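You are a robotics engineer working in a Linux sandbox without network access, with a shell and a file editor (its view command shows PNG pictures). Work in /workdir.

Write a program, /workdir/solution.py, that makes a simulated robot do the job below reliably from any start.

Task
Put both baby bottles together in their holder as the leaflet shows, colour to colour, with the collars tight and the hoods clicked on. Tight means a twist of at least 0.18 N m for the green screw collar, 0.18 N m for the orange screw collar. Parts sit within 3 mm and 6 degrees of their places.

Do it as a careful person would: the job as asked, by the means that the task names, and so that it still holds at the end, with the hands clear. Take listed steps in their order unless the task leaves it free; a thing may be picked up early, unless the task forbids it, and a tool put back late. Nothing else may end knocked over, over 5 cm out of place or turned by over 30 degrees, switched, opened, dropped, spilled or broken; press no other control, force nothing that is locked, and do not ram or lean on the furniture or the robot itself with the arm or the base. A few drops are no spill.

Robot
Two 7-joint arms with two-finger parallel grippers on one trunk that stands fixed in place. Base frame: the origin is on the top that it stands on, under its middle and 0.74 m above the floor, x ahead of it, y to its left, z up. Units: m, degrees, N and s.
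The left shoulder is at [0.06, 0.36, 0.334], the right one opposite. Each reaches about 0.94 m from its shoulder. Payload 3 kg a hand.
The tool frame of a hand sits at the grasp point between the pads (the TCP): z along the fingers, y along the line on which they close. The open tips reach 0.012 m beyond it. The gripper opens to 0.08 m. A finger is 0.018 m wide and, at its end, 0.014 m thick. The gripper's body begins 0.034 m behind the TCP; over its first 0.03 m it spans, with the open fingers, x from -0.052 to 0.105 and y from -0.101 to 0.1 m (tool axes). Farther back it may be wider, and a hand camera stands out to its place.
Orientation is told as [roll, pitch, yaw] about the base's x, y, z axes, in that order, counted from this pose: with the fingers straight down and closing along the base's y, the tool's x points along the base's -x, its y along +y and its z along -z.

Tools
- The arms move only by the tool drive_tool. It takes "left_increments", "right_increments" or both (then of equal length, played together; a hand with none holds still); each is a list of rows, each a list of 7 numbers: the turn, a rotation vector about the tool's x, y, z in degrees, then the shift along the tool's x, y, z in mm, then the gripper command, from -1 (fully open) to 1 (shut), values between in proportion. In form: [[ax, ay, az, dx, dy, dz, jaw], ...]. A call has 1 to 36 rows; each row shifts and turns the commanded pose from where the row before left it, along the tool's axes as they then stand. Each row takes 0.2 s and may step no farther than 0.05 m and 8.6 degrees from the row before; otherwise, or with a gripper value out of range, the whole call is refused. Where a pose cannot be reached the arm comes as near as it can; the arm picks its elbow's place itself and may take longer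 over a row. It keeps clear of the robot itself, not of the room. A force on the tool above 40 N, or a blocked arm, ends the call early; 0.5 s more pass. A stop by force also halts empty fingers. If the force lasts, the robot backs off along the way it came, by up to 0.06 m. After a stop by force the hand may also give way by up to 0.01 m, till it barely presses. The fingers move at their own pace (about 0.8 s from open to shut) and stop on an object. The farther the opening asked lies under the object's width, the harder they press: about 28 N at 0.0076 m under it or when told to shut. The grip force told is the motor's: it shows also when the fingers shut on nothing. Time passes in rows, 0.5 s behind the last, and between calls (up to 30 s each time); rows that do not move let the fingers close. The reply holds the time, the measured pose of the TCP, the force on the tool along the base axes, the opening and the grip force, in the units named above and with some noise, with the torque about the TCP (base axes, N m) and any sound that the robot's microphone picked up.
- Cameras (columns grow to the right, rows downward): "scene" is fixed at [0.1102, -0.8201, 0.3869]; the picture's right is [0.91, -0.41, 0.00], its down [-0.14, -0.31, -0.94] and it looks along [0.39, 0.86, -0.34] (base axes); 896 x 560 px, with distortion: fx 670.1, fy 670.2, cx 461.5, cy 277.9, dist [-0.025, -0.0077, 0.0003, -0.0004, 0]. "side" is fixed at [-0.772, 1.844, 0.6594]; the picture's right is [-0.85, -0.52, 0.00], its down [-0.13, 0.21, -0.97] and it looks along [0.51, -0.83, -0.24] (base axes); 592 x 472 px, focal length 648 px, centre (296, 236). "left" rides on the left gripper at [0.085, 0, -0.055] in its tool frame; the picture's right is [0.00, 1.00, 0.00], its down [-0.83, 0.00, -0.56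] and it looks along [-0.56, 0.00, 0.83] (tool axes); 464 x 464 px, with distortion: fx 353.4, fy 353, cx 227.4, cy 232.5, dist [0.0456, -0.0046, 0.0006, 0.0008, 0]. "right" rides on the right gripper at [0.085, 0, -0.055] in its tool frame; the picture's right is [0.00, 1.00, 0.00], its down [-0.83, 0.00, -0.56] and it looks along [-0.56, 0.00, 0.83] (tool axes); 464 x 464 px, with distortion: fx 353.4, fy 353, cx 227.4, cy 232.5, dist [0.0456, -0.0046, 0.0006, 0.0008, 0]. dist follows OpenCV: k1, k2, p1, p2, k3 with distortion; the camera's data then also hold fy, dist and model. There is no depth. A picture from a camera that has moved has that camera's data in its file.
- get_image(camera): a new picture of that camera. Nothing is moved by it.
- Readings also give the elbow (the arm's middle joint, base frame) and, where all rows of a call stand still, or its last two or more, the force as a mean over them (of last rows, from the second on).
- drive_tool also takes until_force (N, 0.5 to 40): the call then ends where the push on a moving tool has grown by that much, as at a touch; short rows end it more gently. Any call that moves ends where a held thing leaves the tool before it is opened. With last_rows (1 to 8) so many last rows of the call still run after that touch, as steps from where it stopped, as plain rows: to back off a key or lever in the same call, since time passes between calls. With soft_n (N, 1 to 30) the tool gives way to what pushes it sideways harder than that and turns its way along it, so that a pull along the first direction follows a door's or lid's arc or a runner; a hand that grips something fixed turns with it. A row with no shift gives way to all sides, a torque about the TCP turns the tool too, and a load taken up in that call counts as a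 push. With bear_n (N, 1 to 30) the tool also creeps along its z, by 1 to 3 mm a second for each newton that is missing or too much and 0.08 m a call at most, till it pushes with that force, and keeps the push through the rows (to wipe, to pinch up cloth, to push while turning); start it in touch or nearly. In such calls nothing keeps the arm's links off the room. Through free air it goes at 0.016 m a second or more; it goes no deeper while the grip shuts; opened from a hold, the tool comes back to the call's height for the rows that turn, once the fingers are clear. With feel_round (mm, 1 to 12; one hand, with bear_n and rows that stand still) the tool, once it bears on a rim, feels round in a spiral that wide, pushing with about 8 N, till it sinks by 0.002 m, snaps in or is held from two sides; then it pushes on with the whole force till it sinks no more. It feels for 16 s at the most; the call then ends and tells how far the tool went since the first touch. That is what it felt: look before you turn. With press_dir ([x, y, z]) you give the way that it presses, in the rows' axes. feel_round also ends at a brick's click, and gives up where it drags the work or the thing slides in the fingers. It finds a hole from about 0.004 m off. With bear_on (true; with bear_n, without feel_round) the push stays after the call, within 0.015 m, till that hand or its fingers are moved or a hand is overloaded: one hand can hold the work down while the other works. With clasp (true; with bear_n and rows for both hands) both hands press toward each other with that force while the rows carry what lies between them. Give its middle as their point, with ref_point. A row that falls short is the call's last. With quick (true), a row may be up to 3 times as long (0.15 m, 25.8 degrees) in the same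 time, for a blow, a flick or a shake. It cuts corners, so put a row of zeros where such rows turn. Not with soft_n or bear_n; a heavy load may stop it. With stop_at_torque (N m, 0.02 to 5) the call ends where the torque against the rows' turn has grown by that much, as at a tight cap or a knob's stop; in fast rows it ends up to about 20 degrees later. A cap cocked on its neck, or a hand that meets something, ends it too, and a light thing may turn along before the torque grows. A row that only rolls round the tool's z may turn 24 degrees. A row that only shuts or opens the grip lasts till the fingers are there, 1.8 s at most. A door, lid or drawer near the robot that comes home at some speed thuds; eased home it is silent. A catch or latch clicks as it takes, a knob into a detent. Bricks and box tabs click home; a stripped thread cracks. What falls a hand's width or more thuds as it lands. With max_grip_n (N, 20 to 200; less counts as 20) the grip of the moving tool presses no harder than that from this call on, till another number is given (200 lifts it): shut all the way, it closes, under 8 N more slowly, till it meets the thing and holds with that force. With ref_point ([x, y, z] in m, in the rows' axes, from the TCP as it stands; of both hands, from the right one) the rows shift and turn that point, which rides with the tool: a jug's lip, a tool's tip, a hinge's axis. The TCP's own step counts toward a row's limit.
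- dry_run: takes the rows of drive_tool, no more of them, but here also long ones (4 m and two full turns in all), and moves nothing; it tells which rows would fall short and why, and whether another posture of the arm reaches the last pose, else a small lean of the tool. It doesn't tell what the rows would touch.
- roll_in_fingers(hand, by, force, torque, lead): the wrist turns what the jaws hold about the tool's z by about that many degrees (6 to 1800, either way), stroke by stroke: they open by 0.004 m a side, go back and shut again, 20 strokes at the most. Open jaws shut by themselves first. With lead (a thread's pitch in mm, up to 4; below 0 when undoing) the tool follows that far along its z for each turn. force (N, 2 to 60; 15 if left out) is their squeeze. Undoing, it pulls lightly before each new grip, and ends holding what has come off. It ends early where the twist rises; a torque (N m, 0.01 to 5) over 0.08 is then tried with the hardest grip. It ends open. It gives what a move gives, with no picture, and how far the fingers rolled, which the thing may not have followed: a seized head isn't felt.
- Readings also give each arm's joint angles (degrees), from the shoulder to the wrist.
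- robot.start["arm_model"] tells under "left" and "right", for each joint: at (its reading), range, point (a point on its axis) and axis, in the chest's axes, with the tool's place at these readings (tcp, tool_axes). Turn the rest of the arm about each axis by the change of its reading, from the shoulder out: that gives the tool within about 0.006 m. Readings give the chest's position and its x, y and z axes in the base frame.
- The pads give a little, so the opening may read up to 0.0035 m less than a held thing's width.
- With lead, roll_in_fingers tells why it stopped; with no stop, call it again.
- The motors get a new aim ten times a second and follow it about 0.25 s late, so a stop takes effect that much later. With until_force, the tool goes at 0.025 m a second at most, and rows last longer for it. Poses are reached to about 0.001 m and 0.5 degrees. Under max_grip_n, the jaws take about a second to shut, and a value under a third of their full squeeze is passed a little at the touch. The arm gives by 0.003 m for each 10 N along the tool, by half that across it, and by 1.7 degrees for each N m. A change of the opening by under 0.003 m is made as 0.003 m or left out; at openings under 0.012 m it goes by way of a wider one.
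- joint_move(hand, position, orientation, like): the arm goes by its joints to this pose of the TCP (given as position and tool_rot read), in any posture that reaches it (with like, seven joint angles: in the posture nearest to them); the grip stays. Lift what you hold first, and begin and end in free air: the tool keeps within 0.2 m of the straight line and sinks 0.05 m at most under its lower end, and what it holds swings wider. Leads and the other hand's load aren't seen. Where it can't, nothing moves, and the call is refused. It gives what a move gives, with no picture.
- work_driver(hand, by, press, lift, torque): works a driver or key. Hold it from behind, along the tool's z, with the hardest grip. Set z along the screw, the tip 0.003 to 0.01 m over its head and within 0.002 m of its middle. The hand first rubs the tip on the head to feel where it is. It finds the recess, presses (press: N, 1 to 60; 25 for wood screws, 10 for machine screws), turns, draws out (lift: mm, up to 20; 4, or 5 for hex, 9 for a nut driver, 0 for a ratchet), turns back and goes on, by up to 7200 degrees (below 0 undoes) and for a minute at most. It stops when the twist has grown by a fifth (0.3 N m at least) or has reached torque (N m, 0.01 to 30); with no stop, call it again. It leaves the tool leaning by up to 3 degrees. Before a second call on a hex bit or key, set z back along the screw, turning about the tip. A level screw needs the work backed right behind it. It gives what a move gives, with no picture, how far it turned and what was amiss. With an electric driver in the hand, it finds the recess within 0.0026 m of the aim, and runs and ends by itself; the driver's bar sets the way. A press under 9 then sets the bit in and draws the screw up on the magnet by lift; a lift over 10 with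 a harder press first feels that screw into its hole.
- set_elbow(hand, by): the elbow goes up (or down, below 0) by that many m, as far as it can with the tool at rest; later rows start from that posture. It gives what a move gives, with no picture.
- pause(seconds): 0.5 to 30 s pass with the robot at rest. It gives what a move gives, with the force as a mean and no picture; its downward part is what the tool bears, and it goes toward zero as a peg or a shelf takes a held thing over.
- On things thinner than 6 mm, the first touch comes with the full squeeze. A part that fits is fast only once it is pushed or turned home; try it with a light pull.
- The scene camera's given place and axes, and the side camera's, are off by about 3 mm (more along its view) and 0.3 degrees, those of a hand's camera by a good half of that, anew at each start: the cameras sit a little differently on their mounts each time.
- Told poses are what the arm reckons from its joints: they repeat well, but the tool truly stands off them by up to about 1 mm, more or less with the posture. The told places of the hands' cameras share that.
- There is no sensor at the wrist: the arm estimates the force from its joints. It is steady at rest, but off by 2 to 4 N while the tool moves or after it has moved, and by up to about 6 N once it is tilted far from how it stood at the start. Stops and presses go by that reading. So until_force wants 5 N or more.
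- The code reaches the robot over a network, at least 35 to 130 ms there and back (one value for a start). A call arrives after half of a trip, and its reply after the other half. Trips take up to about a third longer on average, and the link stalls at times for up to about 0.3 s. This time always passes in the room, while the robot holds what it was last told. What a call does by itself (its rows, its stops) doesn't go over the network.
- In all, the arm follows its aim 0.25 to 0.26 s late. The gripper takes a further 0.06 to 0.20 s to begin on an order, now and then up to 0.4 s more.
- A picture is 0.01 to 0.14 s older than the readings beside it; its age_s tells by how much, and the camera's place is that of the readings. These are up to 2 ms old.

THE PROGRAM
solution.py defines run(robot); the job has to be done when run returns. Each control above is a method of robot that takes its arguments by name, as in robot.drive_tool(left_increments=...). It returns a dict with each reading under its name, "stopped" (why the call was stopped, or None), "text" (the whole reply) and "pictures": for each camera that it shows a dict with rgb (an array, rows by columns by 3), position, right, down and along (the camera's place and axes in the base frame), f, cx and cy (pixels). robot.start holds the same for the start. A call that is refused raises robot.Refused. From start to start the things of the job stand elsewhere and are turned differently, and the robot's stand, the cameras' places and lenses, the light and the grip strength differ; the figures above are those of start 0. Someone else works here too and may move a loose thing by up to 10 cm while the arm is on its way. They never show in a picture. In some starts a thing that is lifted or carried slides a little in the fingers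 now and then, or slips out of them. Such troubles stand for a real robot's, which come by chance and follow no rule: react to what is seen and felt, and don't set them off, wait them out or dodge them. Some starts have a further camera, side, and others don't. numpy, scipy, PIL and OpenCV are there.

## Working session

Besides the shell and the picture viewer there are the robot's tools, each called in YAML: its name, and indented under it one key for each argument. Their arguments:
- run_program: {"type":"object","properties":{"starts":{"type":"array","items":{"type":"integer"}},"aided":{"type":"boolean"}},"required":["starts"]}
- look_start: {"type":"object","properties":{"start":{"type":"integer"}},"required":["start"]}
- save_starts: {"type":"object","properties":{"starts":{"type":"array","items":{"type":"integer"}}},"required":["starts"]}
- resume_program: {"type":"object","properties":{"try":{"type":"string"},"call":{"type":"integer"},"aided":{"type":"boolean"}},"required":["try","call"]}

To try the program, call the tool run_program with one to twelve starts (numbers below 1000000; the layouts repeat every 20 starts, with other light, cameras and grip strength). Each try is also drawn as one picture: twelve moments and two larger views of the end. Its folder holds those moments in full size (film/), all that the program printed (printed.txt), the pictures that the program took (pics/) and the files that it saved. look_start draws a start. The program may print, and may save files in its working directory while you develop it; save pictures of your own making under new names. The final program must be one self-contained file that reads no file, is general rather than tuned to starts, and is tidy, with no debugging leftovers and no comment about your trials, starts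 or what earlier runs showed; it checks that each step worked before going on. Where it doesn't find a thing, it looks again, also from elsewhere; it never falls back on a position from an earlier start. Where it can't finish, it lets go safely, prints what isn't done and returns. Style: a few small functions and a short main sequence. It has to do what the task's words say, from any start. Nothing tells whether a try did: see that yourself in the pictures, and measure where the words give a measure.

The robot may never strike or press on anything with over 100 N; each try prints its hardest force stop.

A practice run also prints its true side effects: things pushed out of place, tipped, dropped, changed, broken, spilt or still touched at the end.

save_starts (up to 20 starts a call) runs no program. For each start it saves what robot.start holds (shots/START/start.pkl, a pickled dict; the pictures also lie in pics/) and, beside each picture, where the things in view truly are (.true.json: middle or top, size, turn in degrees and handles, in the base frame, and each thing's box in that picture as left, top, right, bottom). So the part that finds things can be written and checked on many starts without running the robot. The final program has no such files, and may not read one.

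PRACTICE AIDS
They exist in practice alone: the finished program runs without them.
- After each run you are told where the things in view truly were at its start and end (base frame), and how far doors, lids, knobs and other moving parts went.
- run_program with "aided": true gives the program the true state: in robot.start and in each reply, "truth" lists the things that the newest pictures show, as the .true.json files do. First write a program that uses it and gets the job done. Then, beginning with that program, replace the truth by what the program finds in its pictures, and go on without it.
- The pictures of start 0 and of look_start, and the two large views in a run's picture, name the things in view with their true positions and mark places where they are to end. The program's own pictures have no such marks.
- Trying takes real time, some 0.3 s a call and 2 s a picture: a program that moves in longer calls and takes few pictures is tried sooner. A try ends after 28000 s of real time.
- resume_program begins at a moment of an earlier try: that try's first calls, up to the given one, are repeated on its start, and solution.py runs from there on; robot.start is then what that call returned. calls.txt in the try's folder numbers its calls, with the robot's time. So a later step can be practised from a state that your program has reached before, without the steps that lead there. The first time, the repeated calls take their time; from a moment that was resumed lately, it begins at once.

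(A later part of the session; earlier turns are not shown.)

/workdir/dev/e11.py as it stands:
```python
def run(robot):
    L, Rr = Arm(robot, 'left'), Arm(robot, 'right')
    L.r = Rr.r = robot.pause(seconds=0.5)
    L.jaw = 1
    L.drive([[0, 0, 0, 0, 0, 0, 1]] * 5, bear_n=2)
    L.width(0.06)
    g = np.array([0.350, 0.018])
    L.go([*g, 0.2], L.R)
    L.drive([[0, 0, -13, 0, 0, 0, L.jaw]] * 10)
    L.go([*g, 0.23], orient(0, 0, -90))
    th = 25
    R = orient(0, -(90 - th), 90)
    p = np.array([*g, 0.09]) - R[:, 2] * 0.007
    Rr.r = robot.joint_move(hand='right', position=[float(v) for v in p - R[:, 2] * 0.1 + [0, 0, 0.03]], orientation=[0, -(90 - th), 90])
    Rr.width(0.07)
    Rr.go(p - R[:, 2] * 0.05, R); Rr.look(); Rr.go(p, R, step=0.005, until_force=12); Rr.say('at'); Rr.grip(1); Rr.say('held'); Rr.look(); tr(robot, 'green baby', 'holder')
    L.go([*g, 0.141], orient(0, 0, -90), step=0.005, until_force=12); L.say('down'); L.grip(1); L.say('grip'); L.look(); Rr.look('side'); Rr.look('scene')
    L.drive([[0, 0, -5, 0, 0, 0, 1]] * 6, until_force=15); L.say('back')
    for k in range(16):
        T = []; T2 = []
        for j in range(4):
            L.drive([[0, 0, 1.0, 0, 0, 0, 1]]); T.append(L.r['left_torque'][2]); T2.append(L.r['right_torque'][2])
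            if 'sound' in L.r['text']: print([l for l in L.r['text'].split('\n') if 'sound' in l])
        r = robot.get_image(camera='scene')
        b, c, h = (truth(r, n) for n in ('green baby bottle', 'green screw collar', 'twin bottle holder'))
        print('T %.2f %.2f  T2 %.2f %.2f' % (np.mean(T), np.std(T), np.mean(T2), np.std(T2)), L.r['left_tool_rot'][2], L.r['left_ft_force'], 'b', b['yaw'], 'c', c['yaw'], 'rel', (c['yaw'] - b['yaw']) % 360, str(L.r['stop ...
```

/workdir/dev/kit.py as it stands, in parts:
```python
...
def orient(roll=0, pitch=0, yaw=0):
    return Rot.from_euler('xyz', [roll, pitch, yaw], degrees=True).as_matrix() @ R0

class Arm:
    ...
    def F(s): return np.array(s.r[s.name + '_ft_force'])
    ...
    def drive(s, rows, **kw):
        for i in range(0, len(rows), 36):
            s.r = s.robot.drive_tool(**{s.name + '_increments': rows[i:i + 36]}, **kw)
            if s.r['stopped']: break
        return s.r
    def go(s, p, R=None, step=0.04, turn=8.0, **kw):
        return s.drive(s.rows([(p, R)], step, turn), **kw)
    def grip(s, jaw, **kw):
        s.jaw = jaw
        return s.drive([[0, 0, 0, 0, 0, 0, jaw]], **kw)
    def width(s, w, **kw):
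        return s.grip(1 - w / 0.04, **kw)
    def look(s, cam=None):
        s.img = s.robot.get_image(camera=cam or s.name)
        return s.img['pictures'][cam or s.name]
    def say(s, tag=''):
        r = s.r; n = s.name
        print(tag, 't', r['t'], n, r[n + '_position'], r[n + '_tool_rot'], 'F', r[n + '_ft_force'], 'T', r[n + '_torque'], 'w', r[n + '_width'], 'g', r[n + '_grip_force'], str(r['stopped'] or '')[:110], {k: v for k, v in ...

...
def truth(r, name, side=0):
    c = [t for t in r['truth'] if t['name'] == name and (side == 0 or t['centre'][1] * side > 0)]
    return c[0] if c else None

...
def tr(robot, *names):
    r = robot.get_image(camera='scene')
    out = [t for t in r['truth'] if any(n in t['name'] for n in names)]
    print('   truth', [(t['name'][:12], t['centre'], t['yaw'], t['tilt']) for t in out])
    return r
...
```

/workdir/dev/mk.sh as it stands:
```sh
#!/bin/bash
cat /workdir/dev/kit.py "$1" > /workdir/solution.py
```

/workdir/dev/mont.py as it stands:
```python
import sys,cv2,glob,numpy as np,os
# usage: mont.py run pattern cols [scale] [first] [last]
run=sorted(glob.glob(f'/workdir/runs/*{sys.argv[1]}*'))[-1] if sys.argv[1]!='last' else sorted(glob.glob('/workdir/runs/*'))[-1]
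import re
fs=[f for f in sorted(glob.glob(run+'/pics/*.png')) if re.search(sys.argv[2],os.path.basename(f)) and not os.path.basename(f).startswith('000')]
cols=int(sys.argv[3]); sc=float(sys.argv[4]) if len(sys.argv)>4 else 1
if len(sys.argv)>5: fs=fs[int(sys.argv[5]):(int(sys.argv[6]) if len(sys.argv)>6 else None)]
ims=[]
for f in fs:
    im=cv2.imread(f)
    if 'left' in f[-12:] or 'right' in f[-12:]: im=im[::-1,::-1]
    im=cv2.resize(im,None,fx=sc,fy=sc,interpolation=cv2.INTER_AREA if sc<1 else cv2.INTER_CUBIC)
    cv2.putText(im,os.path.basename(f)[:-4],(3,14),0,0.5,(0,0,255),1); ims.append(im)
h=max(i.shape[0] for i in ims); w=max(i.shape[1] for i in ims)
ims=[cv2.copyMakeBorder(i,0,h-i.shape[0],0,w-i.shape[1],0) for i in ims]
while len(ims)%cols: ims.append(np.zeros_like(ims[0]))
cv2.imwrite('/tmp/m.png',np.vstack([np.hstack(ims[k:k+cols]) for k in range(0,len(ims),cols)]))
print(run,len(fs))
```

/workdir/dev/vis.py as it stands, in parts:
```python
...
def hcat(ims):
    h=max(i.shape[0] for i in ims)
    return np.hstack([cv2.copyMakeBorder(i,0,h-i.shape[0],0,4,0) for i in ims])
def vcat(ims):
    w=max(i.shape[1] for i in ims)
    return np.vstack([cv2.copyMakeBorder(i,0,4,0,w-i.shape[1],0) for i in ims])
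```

resume_program:
  try: "011_start0"
  call: 444
  aided: true

```text
start 0: the program ran to its end; ended at 499 s after 100 calls; force stops 0; side effects: baby bottle green is still touched; baby collar green is still touched; picture: runs/014_start0/film.png
truly, at the start (base frame, m): twin bottle holder middle [0.347, 0.075, 0.019], turned 92.0 degrees; green baby bottle middle [0.35, 0.448, 0.062], turned -84.0 degrees; blue vent tube middle [0.359, 0.363, 0.056], turned -84.0 degrees; white vent ring middle [0.368, 0.279, 0.015], turned -84.0 degrees; baby bottle teat middle [0.253, 0.267, 0.023], turned -84.0 degrees; orange baby bottle middle [0.361, -0.365, 0.062], turned -93.0 degrees; blue vent tube middle [0.365, -0.28, 0.056], turned -93.0 degrees; white vent ring middle [0.369, -0.195, 0.015], turned -93.0 degrees; baby bottle teat middle [0.254, -0.19, 0.023], turned -93.0 degrees; green screw collar middle [0.244, 0.351, 0.017], turned -84.0 degrees; green teat hood middle [0.235, 0.436, 0.029], turned -84.0 degrees; orange screw collar middle [0.25, -0.275, 0.017], turned -93.0 degrees; orange teat hood middle [0.246, -0.36, 0.029], turned -93.0 degrees; teal t-shirt middle [0.563, -0.361, 0.032], its own corners (two of the hem, then the upper outer ends) [[0.484, -0.365, 0.001], [0.556, -0.357, 0.001], [0.612, -0.459, 0.001], [0.508, -0.284, 0.001]], the middle of its top edge [0.647, -0.383, 0.005], 21% lying open; baby bottle leaflet middle [0.575, 0.05, 0.133], turned -90.0 degrees; first bottle tray middle [0.299, 0.357, 0.022], turned -84.0 degrees
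truly, at the end (base frame, m): twin bottle holder middle [0.348, 0.075, 0.019], turned 91.0 degrees; green baby bottle middle [0.35, 0.018, 0.067], turned -163.0 degrees; baby bottle teat middle [0.35, 0.016, 0.151], turned -170.0 degrees; orange baby bottle middle [0.361, -0.365, 0.062], turned -93.0 degrees; blue vent tube middle [0.365, -0.28, 0.056], turned -93.0 degrees; white vent ring middle [0.369, -0.195, 0.015], turned -93.0 degrees; baby bottle teat middle [0.254, -0.19, 0.023], turned -93.0 degrees; green screw collar middle [0.35, 0.017, 0.125], turned -96.0 degrees; green teat hood middle [0.238, 0.432, 0.029], turned -84.0 degrees; orange screw collar middle [0.25, -0.275, 0.017], turned -93.0 degrees; orange teat hood middle [0.246, -0.36, 0.029], turned -93.0 degrees; baby bottle leaflet middle [0.575, 0.05, 0.133], turned -90.0 degrees; second bottle tray middle [0.305, -0.277, 0.022], turned -93.0 degrees; first bottle tray middle [0.301, 0.353, 0.022], turned -84.0 degrees; teal t-shirt middle [0.563, -0.361, 0.032], its own corners (two of the hem, then the upper outer ends) [[0.484, -0.365, 0.001], [0.556, -0.357, 0.001], [0.612, -0.459, 0.001], [0.508, -0.284, 0.001]], the middle of its top edge [0.647, -0.383, 0.005], 21% lying open
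at t 435.6 right [0.3499, 0.0122, 0.093] [0.2, -64.7, 89.7] F [1.8, -3.3, -1.1] T [0.03, 0.03, 0.41] w 0.07 g 0.1  
held t 437.3 right [0.3501, 0.0122, 0.0929] [0.1, -64.8, 90.1] F [1.6, -2.6, 0.7] T [-0.26, 0.05, 0.35] w 0.0512 g 28.1  
   truth [('twin bottle ', [0.348, 0.075, 0.019], 91.0, 0), ('green baby b', [0.35, 0.018, 0.067], -160.0, 0)]
down t 441.7 left [0.3501, 0.0178, 0.1403] [0.0, -0.1, -90.1] F [0.0, 0.6, 0.8] T [0.13, 0.07, 0.07] w 0.06 g 0.1  
grip t 443.4 left [0.3502, 0.0181, 0.1399] [-0.3, 0.3, -90.1] F [0.5, 0.7, 0.7] T [0.11, -0.34, 0.1] w 0.0464 g 27.8  
back t 445.5 left [0.3504, 0.0177, 0.1399] [0.0, 0.1, -60.3] F [1.8, -1.9, 1.8] T [0.27, 0.28, -0.26] w 0.046 g 26.8  
T 0.50 0.23  T2 -0.12 0.31 -62.8 [1.4, 0.4, 2.4] b -162.0 c -95.0 rel 67.0 
T 0.65 0.04  T2 -0.64 0.03 -66.9 [0.0, 1.4, 0.3] b -162.0 c -95.0 rel 67.0 
T 0.68 0.05  T2 -0.54 0.03 -71.1 [-1.4, 1.6, 2.0] b -162.0 c -95.0 rel 67.0 
T 0.55 0.07  T2 -0.44 0.04 -75.2 [0.2, 0.8, 1.1] b -162.0 c -95.0 rel 67.0 
T 0.34 0.03  T2 -0.30 0.07 -79.7 [0.4, -1.2, 1.8] b -161.0 c -94.0 rel 67.0 
T 0.36 0.06  T2 -0.26 0.07 -83.0 [1.8, 0.3, 1.1] b -162.0 c -95.0 rel 67.0 
T 0.75 0.07  T2 -0.52 0.07 -86.8 [1.0, 0.5, 1.5] b -163.0 c -96.0 rel 67.0 
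T 0.71 0.08  T2 -0.49 0.04 -90.8 [1.4, 1.2, 0.8] b -163.0 c -96.0 rel 67.0 
T 0.53 0.08  T2 -0.34 0.07 -95.2 [2.5, -1.6, 1.4] b -162.0 c -96.0 rel 66.0 
T 0.40 0.03  T2 -0.19 0.07 -99.1 [1.2, -0.8, 1.8] b -162.0 c -95.0 rel 67.0 
T 0.38 0.07  T2 0.01 0.10 -103.7 [0.9, 0.2, 0.5] b -162.0 c -95.0 rel 67.0 
T 0.32 0.09  T2 -0.16 0.09 -107.0 [2.6, -0.1, 1.1] b -163.0 c -96.0 rel 67.0 
T 0.67 0.04  T2 -0.37 0.04 -110.7 [3.0, 1.2, 0.3] b -163.0 c -96.0 rel 67.0 
T 0.59 0.02  T2 -0.21 0.08 -115.0 [1.0, 0.1, 0.8] b -163.0 c -96.0 rel 67.0 
T 0.52 0.07  T2 -0.31 0.11 -119.0 [1.6, -1.3, 0.8] b -163.0 c -96.0 rel 67.0 
T 0.39 0.04  T2 -0.29 0.07 -123.3 [1.1, 0.0, 0.5] b -163.0 c -96.0 rel 67.0
```

```bash
cd /workdir; cut -c1-260 $(ls -d runs/* | tail -1)/printed.txt | head -7; cd dev; python3 -c "
from vis import *
run=sorted(glob.glob('/workdir/runs/*'))[-1]
fs=sorted(glob.glob(run+'/pics/*.png'))
hs=[f for f in fs if 'left' in f[-9:] or 'right' in f[-9:]][-3:]
sc=[f for f in fs if 'scene' in f][-1]
cv2.imwrite('/tmp/m.png',vcat([hcat([cv2.imread(f)[::-1,::-1] for f in hs]),cv2.resize(cv2.imread(sc)[60:400,200:660],None,fx=2,fy=2,interpolation=cv2.INTER_CUBIC)]))
"
```

```text
at t 435.6 right [0.3499, 0.0122, 0.093] [0.2, -64.7, 89.7] F [1.8, -3.3, -1.1] T [0.03, 0.03, 0.41] w 0.07 g 0.1  
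held t 437.3 right [0.3501, 0.0122, 0.0929] [0.1, -64.8, 90.1] F [1.6, -2.6, 0.7] T [-0.26, 0.05, 0.35] w 0.0512 g 28.1  
   truth [('twin bottle ', [0.348, 0.075, 0.019], 91.0, 0), ('green baby b', [0.35, 0.018, 0.067], -160.0, 0)]
down t 441.7 left [0.3501, 0.0178, 0.1403] [0.0, -0.1, -90.1] F [0.0, 0.6, 0.8] T [0.13, 0.07, 0.07] w 0.06 g 0.1  
grip t 443.4 left [0.3502, 0.0181, 0.1399] [-0.3, 0.3, -90.1] F [0.5, 0.7, 0.7] T [0.11, -0.34, 0.1] w 0.0464 g 27.8  
back t 445.5 left [0.3504, 0.0177, 0.1399] [0.0, 0.1, -60.3] F [1.8, -1.9, 1.8] T [0.27, 0.28, -0.26] w 0.046 g 26.8  
T 0.50 0.23  T2 -0.12 0.31 -62.8 [1.4, 0.4, 2.4] b -162.0 c -95.0 rel 67.0 
```

View /tmp/m.png

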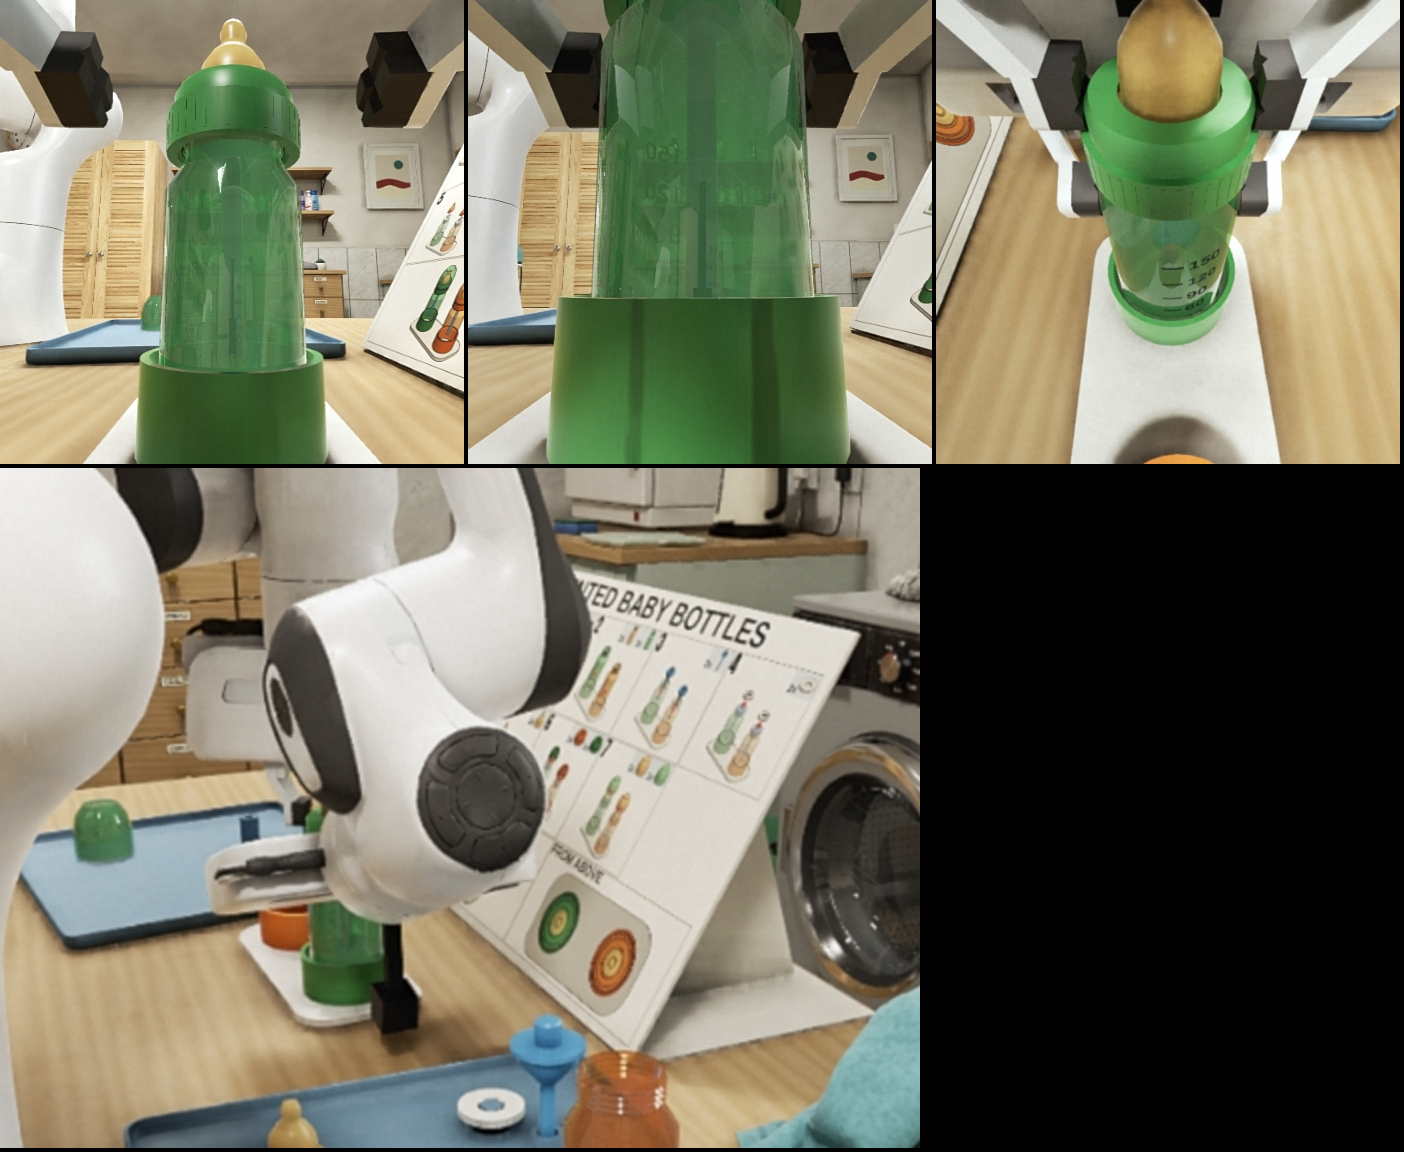

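```bash
cd /workdir; grep get_image runs/011_start0/calls.txt | tail -16 | tr '\n' ';'; python3 - <<'EOF'
s=open('dev/e11.py').read()
a=s.index("    L.drive([[0, 0, -5")
s=s[:a].replace("[[0, 0, -13, 0, 0, 0, L.jaw]] * 10","[[0, 0, -1, 0, 0, 0, L.jaw]] * 1").replace("L.go([*g, 0.141], orient(0, 0, -90)","L.go([*g, 0.141], orient(0, 0, -60)")
s+='''    def rep(tag, T, T2):
        r = robot.get_image(camera='scene')
        b, c, h = (truth(r, n) for n in ('green baby bottle', 'green screw collar', 'twin bottle holder'))
        print(tag, 'T %.2f T2 %.2f' % (np.mean(T), np.mean(T2)), L.r['left_tool_rot'][2], L.F[2], 'b', b['yaw'], 'c', c['yaw'], 'rel', (c['yaw'] - b['yaw']) % 360, str(L.r['stopped'] or '')[:50])
    def step(a, n, tag):
        T = []; T2 = []
        for j in range(n):
            L.drive([[0, 0, a, 0, 0, 0, 1]]); T.append(L.r['left_torque'][2]); T2.append(L.r['right_torque'][2])
        rep(tag, T, T2); return np.mean(T)
    t0 = step(2, 4, 'f')
    for k in range(14):
        if step(1, 3, 'f') - t0 > 0.25: break
    for k in range(10): step(-1, 2, 'b')
'''
open('dev/e11b.py','w').write(s)
EOF
dev/mk.sh dev/e11b.py
```

```text
339 327.4 s get_image;346 333.6 s get_image;353 339.7 s get_image;360 345.8 s get_image;367 351.9 s get_image;374 358.0 s get_image;381 364.3 s get_image;388 370.7 s get_image;395 376.8 s get_image;402 383.0 s get_image;409 389.1 s get_image;416 395.2 s get_image;423 401.3 s get_image;430 407.6 s get_image;437 413.9 s get_image;444 419.9 s get_image;
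```

resume_program:
  try: "011_start0"
  call: 374
  aided: true

```text
start 0: the program ran to its end; ended at 437 s after 110 calls; force stops 1, the hardest at 44 N; side effects: baby bottle green is still touched; baby collar green is still touched; picture: runs/015_start0/film.png
truly, at the start (base frame, m): twin bottle holder middle [0.347, 0.075, 0.019], turned 92.0 degrees; green baby bottle middle [0.35, 0.448, 0.062], turned -84.0 degrees; blue vent tube middle [0.359, 0.363, 0.056], turned -84.0 degrees; white vent ring middle [0.368, 0.279, 0.015], turned -84.0 degrees; baby bottle teat middle [0.253, 0.267, 0.023], turned -84.0 degrees; orange baby bottle middle [0.361, -0.365, 0.062], turned -93.0 degrees; blue vent tube middle [0.365, -0.28, 0.056], turned -93.0 degrees; white vent ring middle [0.369, -0.195, 0.015], turned -93.0 degrees; baby bottle teat middle [0.254, -0.19, 0.023], turned -93.0 degrees; green screw collar middle [0.244, 0.351, 0.017], turned -84.0 degrees; green teat hood middle [0.235, 0.436, 0.029], turned -84.0 degrees; orange screw collar middle [0.25, -0.275, 0.017], turned -93.0 degrees; orange teat hood middle [0.246, -0.36, 0.029], turned -93.0 degrees; teal t-shirt middle [0.563, -0.361, 0.032], its own corners (two of the hem, then the upper outer ends) [[0.484, -0.365, 0.001], [0.556, -0.357, 0.001], [0.612, -0.459, 0.001], [0.508, -0.284, 0.001]], the middle of its top edge [0.647, -0.383, 0.005], 21% lying open; baby bottle leaflet middle [0.575, 0.05, 0.133], turned -90.0 degrees; first bottle tray middle [0.299, 0.357, 0.022], turned -84.0 degrees
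truly, at the end (base frame, m): twin bottle holder middle [0.347, 0.075, 0.019], turned 92.0 degrees; green baby bottle middle [0.35, 0.019, 0.067], turned -1.0 degrees; baby bottle teat middle [0.349, 0.019, 0.151], turned -2.0 degrees; orange baby bottle middle [0.361, -0.365, 0.062], turned -93.0 degrees; blue vent tube middle [0.365, -0.28, 0.056], turned -93.0 degrees; white vent ring middle [0.369, -0.195, 0.015], turned -93.0 degrees; baby bottle teat middle [0.254, -0.19, 0.023], turned -93.0 degrees; green screw collar middle [0.35, 0.019, 0.125], turned 92.0 degrees; green teat hood middle [0.238, 0.432, 0.029], turned -84.0 degrees; orange screw collar middle [0.25, -0.275, 0.017], turned -93.0 degrees; orange teat hood middle [0.246, -0.36, 0.029], turned -93.0 degrees; baby bottle leaflet middle [0.575, 0.05, 0.133], turned -90.0 degrees; second bottle tray middle [0.305, -0.277, 0.022], turned -93.0 degrees; first bottle tray middle [0.301, 0.353, 0.022], turned -84.0 degrees; teal t-shirt middle [0.563, -0.361, 0.032], its own corners (two of the hem, then the upper outer ends) [[0.484, -0.365, 0.001], [0.556, -0.357, 0.001], [0.612, -0.459, 0.001], [0.508, -0.284, 0.001]], the middle of its top edge [0.647, -0.383, 0.005], 21% lying open
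at t 373.5 right [0.3497, 0.0116, 0.0928] [-0.5, -64.9, 90.4] F [3.0, -3.2, 1.1] T [-0.19, 0.07, 0.3] w 0.07 g 0.1  
held t 375.0 right [0.3498, 0.0115, 0.0929] [-0.6, -64.9, 90.5] F [2.9, -3.1, 1.2] T [-0.2, 0.06, 0.3] w 0.0513 g 27.5  
   truth [('twin bottle ', [0.347, 0.075, 0.019], 92.0, 0), ('green baby b', [0.35, 0.019, 0.067], 0.0, 0)]
down t 379.4 left [0.349, 0.0174, 0.1398] [0.2, 0.1, -59.9] F [-1.0, 0.4, 1.9] T [0.07, 0.08, 0.14] w 0.0598 g 0.0  
grip t 380.9 left [0.3503, 0.0183, 0.1402] [0.2, 0.1, -59.8] F [1.5, 1.4, 2.4] T [-0.07, 0.48, 0.06] w 0.046 g 28.0  
f T 0.55 T2 -0.09 -66.8 0.9 b -1.0 c 103.0 rel 104.0 
f T 0.68 T2 -0.23 -69.8 1.9 b -2.0 c 100.0 rel 102.0 
f T 0.60 T2 -0.16 -72.9 0.3 b -2.0 c 97.0 rel 99.0 
f T 0.71 T2 -0.33 -75.7 1.1 b -2.0 c 95.0 rel 97.0 
f T 0.71 T2 -0.32 -78.5 2.7 b -2.0 c 93.0 rel 95.0 
f T 0.76 T2 -0.30 -81.6 0.5 b -2.0 c 91.0 rel 93.0 
f T 0.65 T2 -0.17 -84.7 1.4 b -2.0 c 90.0 rel 92.0 
f T 0.49 T2 -0.15 -87.9 0.1 b -2.0 c 89.0 rel 91.0 
f T 0.54 T2 -0.05 -90.8 1.1 b -2.0 c 88.0 rel 90.0 
f T 0.54 T2 0.00 -93.7 -0.1 b -2.0 c 88.0 rel 90.0 
f T 0.47 T2 -0.09 -97.3 0.3 b -2.0 c 88.0 rel 90.0 
f T 0.39 T2 -0.03 -100.2 0.3 b -2.0 c 88.0 rel 90.0 
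f T 0.53 T2 -0.17 -103.0 0.2 b -2.0 c 87.0 rel 89.0 
f T 0.61 T2 -0.35 -105.6 -0.2 b -2.0 c 87.0 rel 89.0 
f T 0.82 T2 -0.47 -108.5 0.0 b -3.0 c 85.0 rel 88.0 
b T 0.42 T2 -0.05 -107.5 1.4 b -2.0 c 86.0 rel 88.0 
b T -0.14 T2 0.55 -106.7 1.6 b -1.0 c 87.0 rel 88.0 
b T -0.50 T2 0.76 -104.8 1.6 b -1.0 c 88.0 rel 89.0 
b T -0.57 T2 0.88 -102.9 0.5 b -1.0 c 88.0 rel 89.0 
b T -0.63 T2 0.87 -101.2 -0.1 b -1.0 c 89.0 rel 90.0 
b T -0.69 T2 0.95 -99.3 2.1 b 0.0 c 90.0 rel 90.0 
b T -0.84 T2 0.91 -97.3 -0.2 b 0.0 c 90.0 rel 90.0 
b T -0.89 T2 0.92 -95.4 0.7 b 0.0 c 91.0 rel 91.0 
b T -0.63 T2 0.82 -93.0 -0.8 b -1.0 c 91.0 rel 92.0 
b T -0.57 T2 0.79 -91.0 0.2 b -1.0 c 92.0 rel 93.0
```

```bash
cd /workdir; python3 - <<'EOF'
s=open('dev/e11b.py').read()
a=s.index("    t0 = step(2, 4")
s=s[:a].replace("L.go([*g, 0.141], orient(0, 0, -60)","L.go([*g, 0.1415], orient(0, 0, -55)").replace("def step(a, n, tag):","def step(a, n, tag, **kw):").replace("L.drive([[0, 0, a, 0, 0, 0, 1]])","L.drive([[0, 0, a, 0, 0, a / 100, 1]], **kw)")
s+='''    for s in range(2):
        for k in range(7): step(2.5, 4, 'f')
        if s: break
        L.width(0.06); L.go(L.p, orient(0, 0, -55)); L.grip(1); rep('regrip', [L.r['left_torque'][2]], [L.r['right_torque'][2]])
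    L.width(0.06); L.go(L.p, orient(0, 0, -55)); L.grip(1)
    for k in range(5): step(2.5, 4, 'press', bear_n=25)
'''
open('dev/e11c.py','w').write(s)
EOF
dev/mk.sh dev/e11c.py
```

```text
(no output)
```

resume_program:
  try: "011_start0"
  call: 339
  aided: true

```text
start 0: the program ran to its end; ended at 429 s after 121 calls; force stops 0; side effects: baby bottle green is still touched; baby collar green is still touched; picture: runs/016_start0/film.png
truly, at the start (base frame, m): twin bottle holder middle [0.347, 0.075, 0.019], turned 92.0 degrees; green baby bottle middle [0.35, 0.448, 0.062], turned -84.0 degrees; blue vent tube middle [0.359, 0.363, 0.056], turned -84.0 degrees; white vent ring middle [0.368, 0.279, 0.015], turned -84.0 degrees; baby bottle teat middle [0.253, 0.267, 0.023], turned -84.0 degrees; orange baby bottle middle [0.361, -0.365, 0.062], turned -93.0 degrees; blue vent tube middle [0.365, -0.28, 0.056], turned -93.0 degrees; white vent ring middle [0.369, -0.195, 0.015], turned -93.0 degrees; baby bottle teat middle [0.254, -0.19, 0.023], turned -93.0 degrees; green screw collar middle [0.244, 0.351, 0.017], turned -84.0 degrees; green teat hood middle [0.235, 0.436, 0.029], turned -84.0 degrees; orange screw collar middle [0.25, -0.275, 0.017], turned -93.0 degrees; orange teat hood middle [0.246, -0.36, 0.029], turned -93.0 degrees; teal t-shirt middle [0.563, -0.361, 0.032], its own corners (two of the hem, then the upper outer ends) [[0.484, -0.365, 0.001], [0.556, -0.357, 0.001], [0.612, -0.459, 0.001], [0.508, -0.284, 0.001]], the middle of its top edge [0.647, -0.383, 0.005], 21% lying open; baby bottle leaflet middle [0.575, 0.05, 0.133], turned -90.0 degrees; first bottle tray middle [0.299, 0.357, 0.022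], turned -84.0 degrees
truly, at the end (base frame, m): twin bottle holder middle [0.347, 0.075, 0.019], turned 92.0 degrees; green baby bottle middle [0.351, 0.019, 0.067], turned -2.0 degrees; baby bottle teat middle [0.351, 0.018, 0.151], turned -11.0 degrees; orange baby bottle middle [0.361, -0.365, 0.062], turned -93.0 degrees; blue vent tube middle [0.365, -0.28, 0.056], turned -93.0 degrees; white vent ring middle [0.369, -0.195, 0.015], turned -93.0 degrees; baby bottle teat middle [0.254, -0.19, 0.023], turned -93.0 degrees; green screw collar middle [0.351, 0.018, 0.124], turned 62.0 degrees; green teat hood middle [0.238, 0.432, 0.029], turned -84.0 degrees; orange screw collar middle [0.25, -0.275, 0.017], turned -93.0 degrees; orange teat hood middle [0.246, -0.36, 0.029], turned -93.0 degrees; baby bottle leaflet middle [0.575, 0.05, 0.133], turned -90.0 degrees; second bottle tray middle [0.305, -0.277, 0.022], turned -93.0 degrees; first bottle tray middle [0.301, 0.353, 0.022], turned -84.0 degrees; teal t-shirt middle [0.563, -0.361, 0.032], its own corners (two of the hem, then the upper outer ends) [[0.484, -0.365, 0.001], [0.556, -0.357, 0.001], [0.612, -0.459, 0.001], [0.508, -0.284, 0.001]], the middle of its top edge [0.647, -0.383, 0.005], 21% lying open
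at t 345.9 right [0.3501, 0.0113, 0.0943] [0.4, -65.1, 89.7] F [2.7, -3.7, -1.8] T [0.0, 0.17, 0.3] w 0.07 g 0.1  
held t 347.6 right [0.3503, 0.0117, 0.0944] [0.3, -65.2, 89.8] F [2.1, -3.4, 0.1] T [-0.17, 0.14, 0.19] w 0.0513 g 28.0  
   truth [('twin bottle ', [0.347, 0.075, 0.019], 92.0, 0), ('green baby b', [0.351, 0.019, 0.067], 0.0, 1)]
down t 352.0 left [0.3497, 0.0178, 0.1419] [0.0, -0.1, -54.9] F [0.0, -0.2, -0.4] T [0.07, -0.07, 0.18] w 0.0598 g 0.1  
grip t 353.7 left [0.3503, 0.018, 0.1418] [0.2, -0.1, -54.7] F [4.1, 2.5, 0.4] T [-0.06, 0.0, 0.05] w 0.0457 g 28.3  
f T -0.09 T2 0.15 -64.9 0.1 b 0.0 c -168.0 rel 192.0 
f T -0.03 T2 0.07 -74.8 -0.3 b 0.0 c -178.0 rel 182.0 
f T -0.05 T2 -0.01 -85.0 0.8 b 0.0 c 172.0 rel 172.0 
f T 0.01 T2 0.10 -94.6 1.1 b 0.0 c 163.0 rel 163.0 
f T -0.00 T2 0.14 -104.4 0.4 b 0.0 c 153.0 rel 153.0 
f T -0.09 T2 0.27 -114.8 -0.1 b 0.0 c 142.0 rel 142.0 
f T 0.16 T2 0.12 -124.7 -0.4 b 0.0 c 133.0 rel 133.0 
regrip T -0.14 T2 0.15 -55.3 0.9 b 0.0 c 133.0 rel 133.0 
f T -0.02 T2 0.10 -65.3 -0.2 b -1.0 c 123.0 rel 124.0 
f T 0.29 T2 -0.10 -74.3 0.8 b -1.0 c 116.0 rel 117.0 
f T 0.58 T2 -0.40 -84.1 -1.2 b -2.0 c 112.0 rel 114.0 
f T 0.49 T2 -0.33 -94.3 0.0 b -2.0 c 109.0 rel 111.0 
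f T 0.41 T2 -0.11 -104.3 0.5 b -2.0 c 108.0 rel 110.0 
f T 0.66 T2 -0.42 -114.2 1.8 b -3.0 c 106.0 rel 109.0 
f T 0.58 T2 -0.34 -124.6 0.2 b -2.0 c 106.0 rel 108.0 
press T 0.02 T2 0.27 -65.0 29.1 b -2.0 c 97.0 rel 99.0 
press T 0.19 T2 0.25 -74.8 25.9 b -2.0 c 88.0 rel 90.0 
press T 0.11 T2 0.17 -85.0 23.6 b -2.0 c 77.0 rel 79.0 
press T 0.08 T2 0.09 -94.8 25.9 b -2.0 c 68.0 rel 70.0 
press T 0.22 T2 -0.07 -104.6 25.8 b -2.0 c 62.0 rel 64.0
```

```bash
cd /workdir; cat > dev/e12.py <<'EOF'

def run(robot):
    L, Rr = Arm(robot, 'left'), Arm(robot, 'right')
    L.r = Rr.r = robot.pause(seconds=0.5)
    L.jaw = 1
    L.drive([[0, 0, 0, 0, 0, 0, 1]] * 5, bear_n=2)
    L.width(0.06)
    g = np.array([0.3505, 0.018])
    L.go([*g, 0.23], L.R)
    L.drive([[0, 0, -20, 0, 0, 0, L.jaw]] * 10)
    T = orient(0, 30, 0); D = orient()
    c = [0.238, 0.432]
    L.width(0.07); L.go([0.35, 0.3, 0.23], T); L.go([0.27, 0.43, 0.1], T); L.go([*c, 0.06], T); L.go([*c, 0.027], T, step=0.01); L.look()
    L.width(0.051); L.say('gentle'); L.look()
    L.go([*c, 0.06], T, step=0.01); L.go([0.33, 0.4, 0.23], T); L.go([*g, 0.23], T); print([(t['name'], t['centre']) for t in L.r['truth'] if 'hood' in t['name']])
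    L.go([*g, 0.2], T); L.look(); tr(robot, 'green teat', 'green screw')
    L.go([*g, 0.17], T, step=0.005, until_force=10); L.say(); L.look()
    L.go([*g, 0.145], T, step=0.002, until_force=8); L.say('touch'); L.look(); tr(robot, 'green teat')
    L.width(0.07); L.go([*g, 0.22], T, step=0.02); tr(robot, 'green teat'); L.look()
    L.go([*g, 0.21], D); L.grip(1)
    L.go([*g, 0.18], D, step=0.002, until_force=8); L.say('top'); tr(robot, 'green teat')
    for k in range(8):
        L.drive([[0, 0, 0, 0, 0, 1.2, 1]]); L.say()
        if L.F[2] > 30: break
    tr(robot, 'green teat'); L.go([*g, 0.22], D); L.width(0.08); tr(robot, 'green teat'); L.look(); Rr.look()
EOF
dev/mk.sh dev/e12.py
```

```text
(no output)
```

resume_program:
  try: "011_start0"
  call: 444
  aided: true

```text
start 0: the program ran to its end; ended at 468 s after 46 calls; force stops 0; side effects: none; picture: runs/017_start0/film.png
truly, at the start (base frame, m): twin bottle holder middle [0.347, 0.075, 0.019], turned 92.0 degrees; green baby bottle middle [0.35, 0.448, 0.062], turned -84.0 degrees; blue vent tube middle [0.359, 0.363, 0.056], turned -84.0 degrees; white vent ring middle [0.368, 0.279, 0.015], turned -84.0 degrees; baby bottle teat middle [0.253, 0.267, 0.023], turned -84.0 degrees; orange baby bottle middle [0.361, -0.365, 0.062], turned -93.0 degrees; blue vent tube middle [0.365, -0.28, 0.056], turned -93.0 degrees; white vent ring middle [0.369, -0.195, 0.015], turned -93.0 degrees; baby bottle teat middle [0.254, -0.19, 0.023], turned -93.0 degrees; green screw collar middle [0.244, 0.351, 0.017], turned -84.0 degrees; green teat hood middle [0.235, 0.436, 0.029], turned -84.0 degrees; orange screw collar middle [0.25, -0.275, 0.017], turned -93.0 degrees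; orange teat hood middle [0.246, -0.36, 0.029], turned -93.0 degrees; teal t-shirt middle [0.563, -0.361, 0.032], its own corners (two of the hem, then the upper outer ends) [[0.484, -0.365, 0.001], [0.556, -0.357, 0.001], [0.612, -0.459, 0.001], [0.508, -0.284, 0.001]], the middle of its top edge [0.647, -0.383, 0.005], 21% lying open; baby bottle leaflet middle [0.575, 0.05, 0.133], turned -90.0 degrees; first bottle tray middle [0.299, 0.357, 0.022], turned -84.0 degrees
truly, at the end (base frame, m): twin bottle holder middle [0.348, 0.075, 0.019], turned 91.0 degrees; green baby bottle middle [0.351, 0.018, 0.067], turned -160.0 degrees; orange baby bottle middle [0.361, -0.365, 0.062], turned -93.0 degrees; blue vent tube middle [0.365, -0.28, 0.056], turned -93.0 degrees; white vent ring middle [0.369, -0.195, 0.015], turned -93.0 degrees; baby bottle teat middle [0.254, -0.19, 0.023], turned -93.0 degrees; green screw collar middle [0.351, 0.018, 0.125], turned -93.0 degrees; green teat hood middle [0.351, 0.018, 0.152], turned -86.0 degrees; orange screw collar middle [0.25, -0.275, 0.017], turned -93.0 degrees; orange teat hood middle [0.246, -0.36, 0.029], turned -93.0 degrees; second bottle tray middle [0.305, -0.277, 0.022], turned -93.0 degrees; baby bottle leaflet middle [0.575, 0.05, 0.133], turned -90.0 degrees; teal t-shirt middle [0.563, -0.361, 0.032], its own corners (two of the hem, then the upper outer ends) [[0.484, -0.365, 0.001], [0.556, -0.357, 0.001], [0.612, -0.459, 0.001], [0.508, -0.284, 0.001]], the middle of its top edge [0.647, -0.383, 0.005], 21% lying open; first bottle tray middle [0.301, 0.353, 0.022], turned -84.0 degrees
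gentle t 436.8 left [0.2374, 0.4316, 0.0271] [0.0, 30.0, -0.2] F [0.7, 0.4, -0.8] T [0.08, 0.4, 0.03] w 0.0537 g 16.9  
[('green teat hood', [0.35, 0.018, 0.231]), ('orange teat hood', [0.246, -0.36, 0.029])]
   truth [('green screw ', [0.35, 0.018, 0.125], -93.0, 0), ('green teat h', [0.351, 0.018, 0.201], -84.0, 0)]
 t 445.6 left [0.3502, 0.0184, 0.1703] [-0.2, 30.0, -0.1] F [1.6, -1.6, -1.2] T [0.2, 0.53, 0.03] w 0.0537 g 17.4  
touch t 448.8 left [0.3505, 0.0182, 0.1513] [-0.2, 30.0, -0.1] F [1.0, 0.6, 1.6] T [0.03, 0.27, 0.12] w 0.0537 g 16.5 stopped in row 12 (left hand): the force on the tool changed by as much as was asked; the commanded pose now l 
   truth [('green teat h', [0.351, 0.018, 0.153], -84.0, 0)]
   truth [('green teat h', [0.35, 0.018, 0.153], -86.0, 0)]
top t 458.2 left [0.3509, 0.0171, 0.1897] [0.2, -0.2, -0.1] F [-2.3, 0.6, 3.1] T [-0.12, -0.13, 0.0] w 0.0 g 20.2 stopped in row 14 (left hand): the force on the tool changed by as much as was asked; the commanded pose now l 
   truth [('green teat h', [0.35, 0.018, 0.153], -86.0, 0)]
 t 459.1 left [0.3505, 0.0173, 0.1899] [0.1, -0.2, 0.0] F [-1.1, -0.3, 3.6] T [-0.01, -0.11, 0.01] w 0.0 g 19.5  
 t 459.9 left [0.3512, 0.0174, 0.1894] [0.0, -0.2, 0.0] F [-0.9, -1.5, 7.6] T [0.14, 0.06, 0.01] w 0.0 g 20.4  
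 t 460.7 left [0.3508, 0.0173, 0.1893] [0.0, -0.3, 0.0] F [-0.6, -1.1, 8.0] T [0.11, 0.03, 0.02] w 0.0 g 20.4  
 t 461.5 left [0.351, 0.0177, 0.1892] [0.0, -0.3, -0.1] F [-0.6, -1.5, 10.1] T [0.12, 0.05, 0.02] w 0.0 g 20.8  
 t 462.3 left [0.3514, 0.0173, 0.189] [-0.1, -0.4, -0.1] F [-1.1, -0.9, 16.4] T [0.1, 0.14, -0.03] w 0.0 g 20.4  
 t 463.1 left [0.3512, 0.0165, 0.1883] [0.0, -0.3, -0.1] F [-0.9, 1.1, 15.6] T [0.03, 0.27, 0.04] w 0.0 g 20.4  {'heard': 'snap'}
 t 463.9 left [0.3516, 0.0164, 0.1885] [-0.1, -0.3, -0.1] F [-1.3, 1.0, 17.1] T [0.02, 0.27, 0.03] w 0.0 g 19.9  
 t 464.7 left [0.3513, 0.0167, 0.1884] [-0.1, -0.4, -0.1] F [-1.0, 2.0, 19.4] T [-0.06, 0.26, 0.01] w 0.0 g 20.0  
   truth [('green teat h', [0.351, 0.018, 0.152], -86.0, 0)]
   truth [('green teat h', [0.351, 0.018, 0.152], -86.0, 0)]
```

```bash
cd /workdir; python3 dev/mont.py last 'left|right' 4 0.8; cut -c1-260 $(ls -d runs/* | tail -1)/printed.txt | head -7
```

```text
/workdir/runs/017_start0 8
gentle t 436.8 left [0.2374, 0.4316, 0.0271] [0.0, 30.0, -0.2] F [0.7, 0.4, -0.8] T [0.08, 0.4, 0.03] w 0.0537 g 16.9  
[('green teat hood', [0.35, 0.018, 0.231]), ('orange teat hood', [0.246, -0.36, 0.029])]
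   truth [('green screw ', [0.35, 0.018, 0.125], -93.0, 0), ('green teat h', [0.351, 0.018, 0.201], -84.0, 0)]
 t 445.6 left [0.3502, 0.0184, 0.1703] [-0.2, 30.0, -0.1] F [1.6, -1.6, -1.2] T [0.2, 0.53, 0.03] w 0.0537 g 17.4  
touch t 448.8 left [0.3505, 0.0182, 0.1513] [-0.2, 30.0, -0.1] F [1.0, 0.6, 1.6] T [0.03, 0.27, 0.12] w 0.0537 g 16.5 stopped in row 12 (left hand): the force on the tool changed by as much as was asked; the commanded pose now l 
   truth [('green teat h', [0.351, 0.018, 0.153], -84.0, 0)]
   truth [('green teat h', [0.35, 0.018, 0.153], -86.0, 0)]
```

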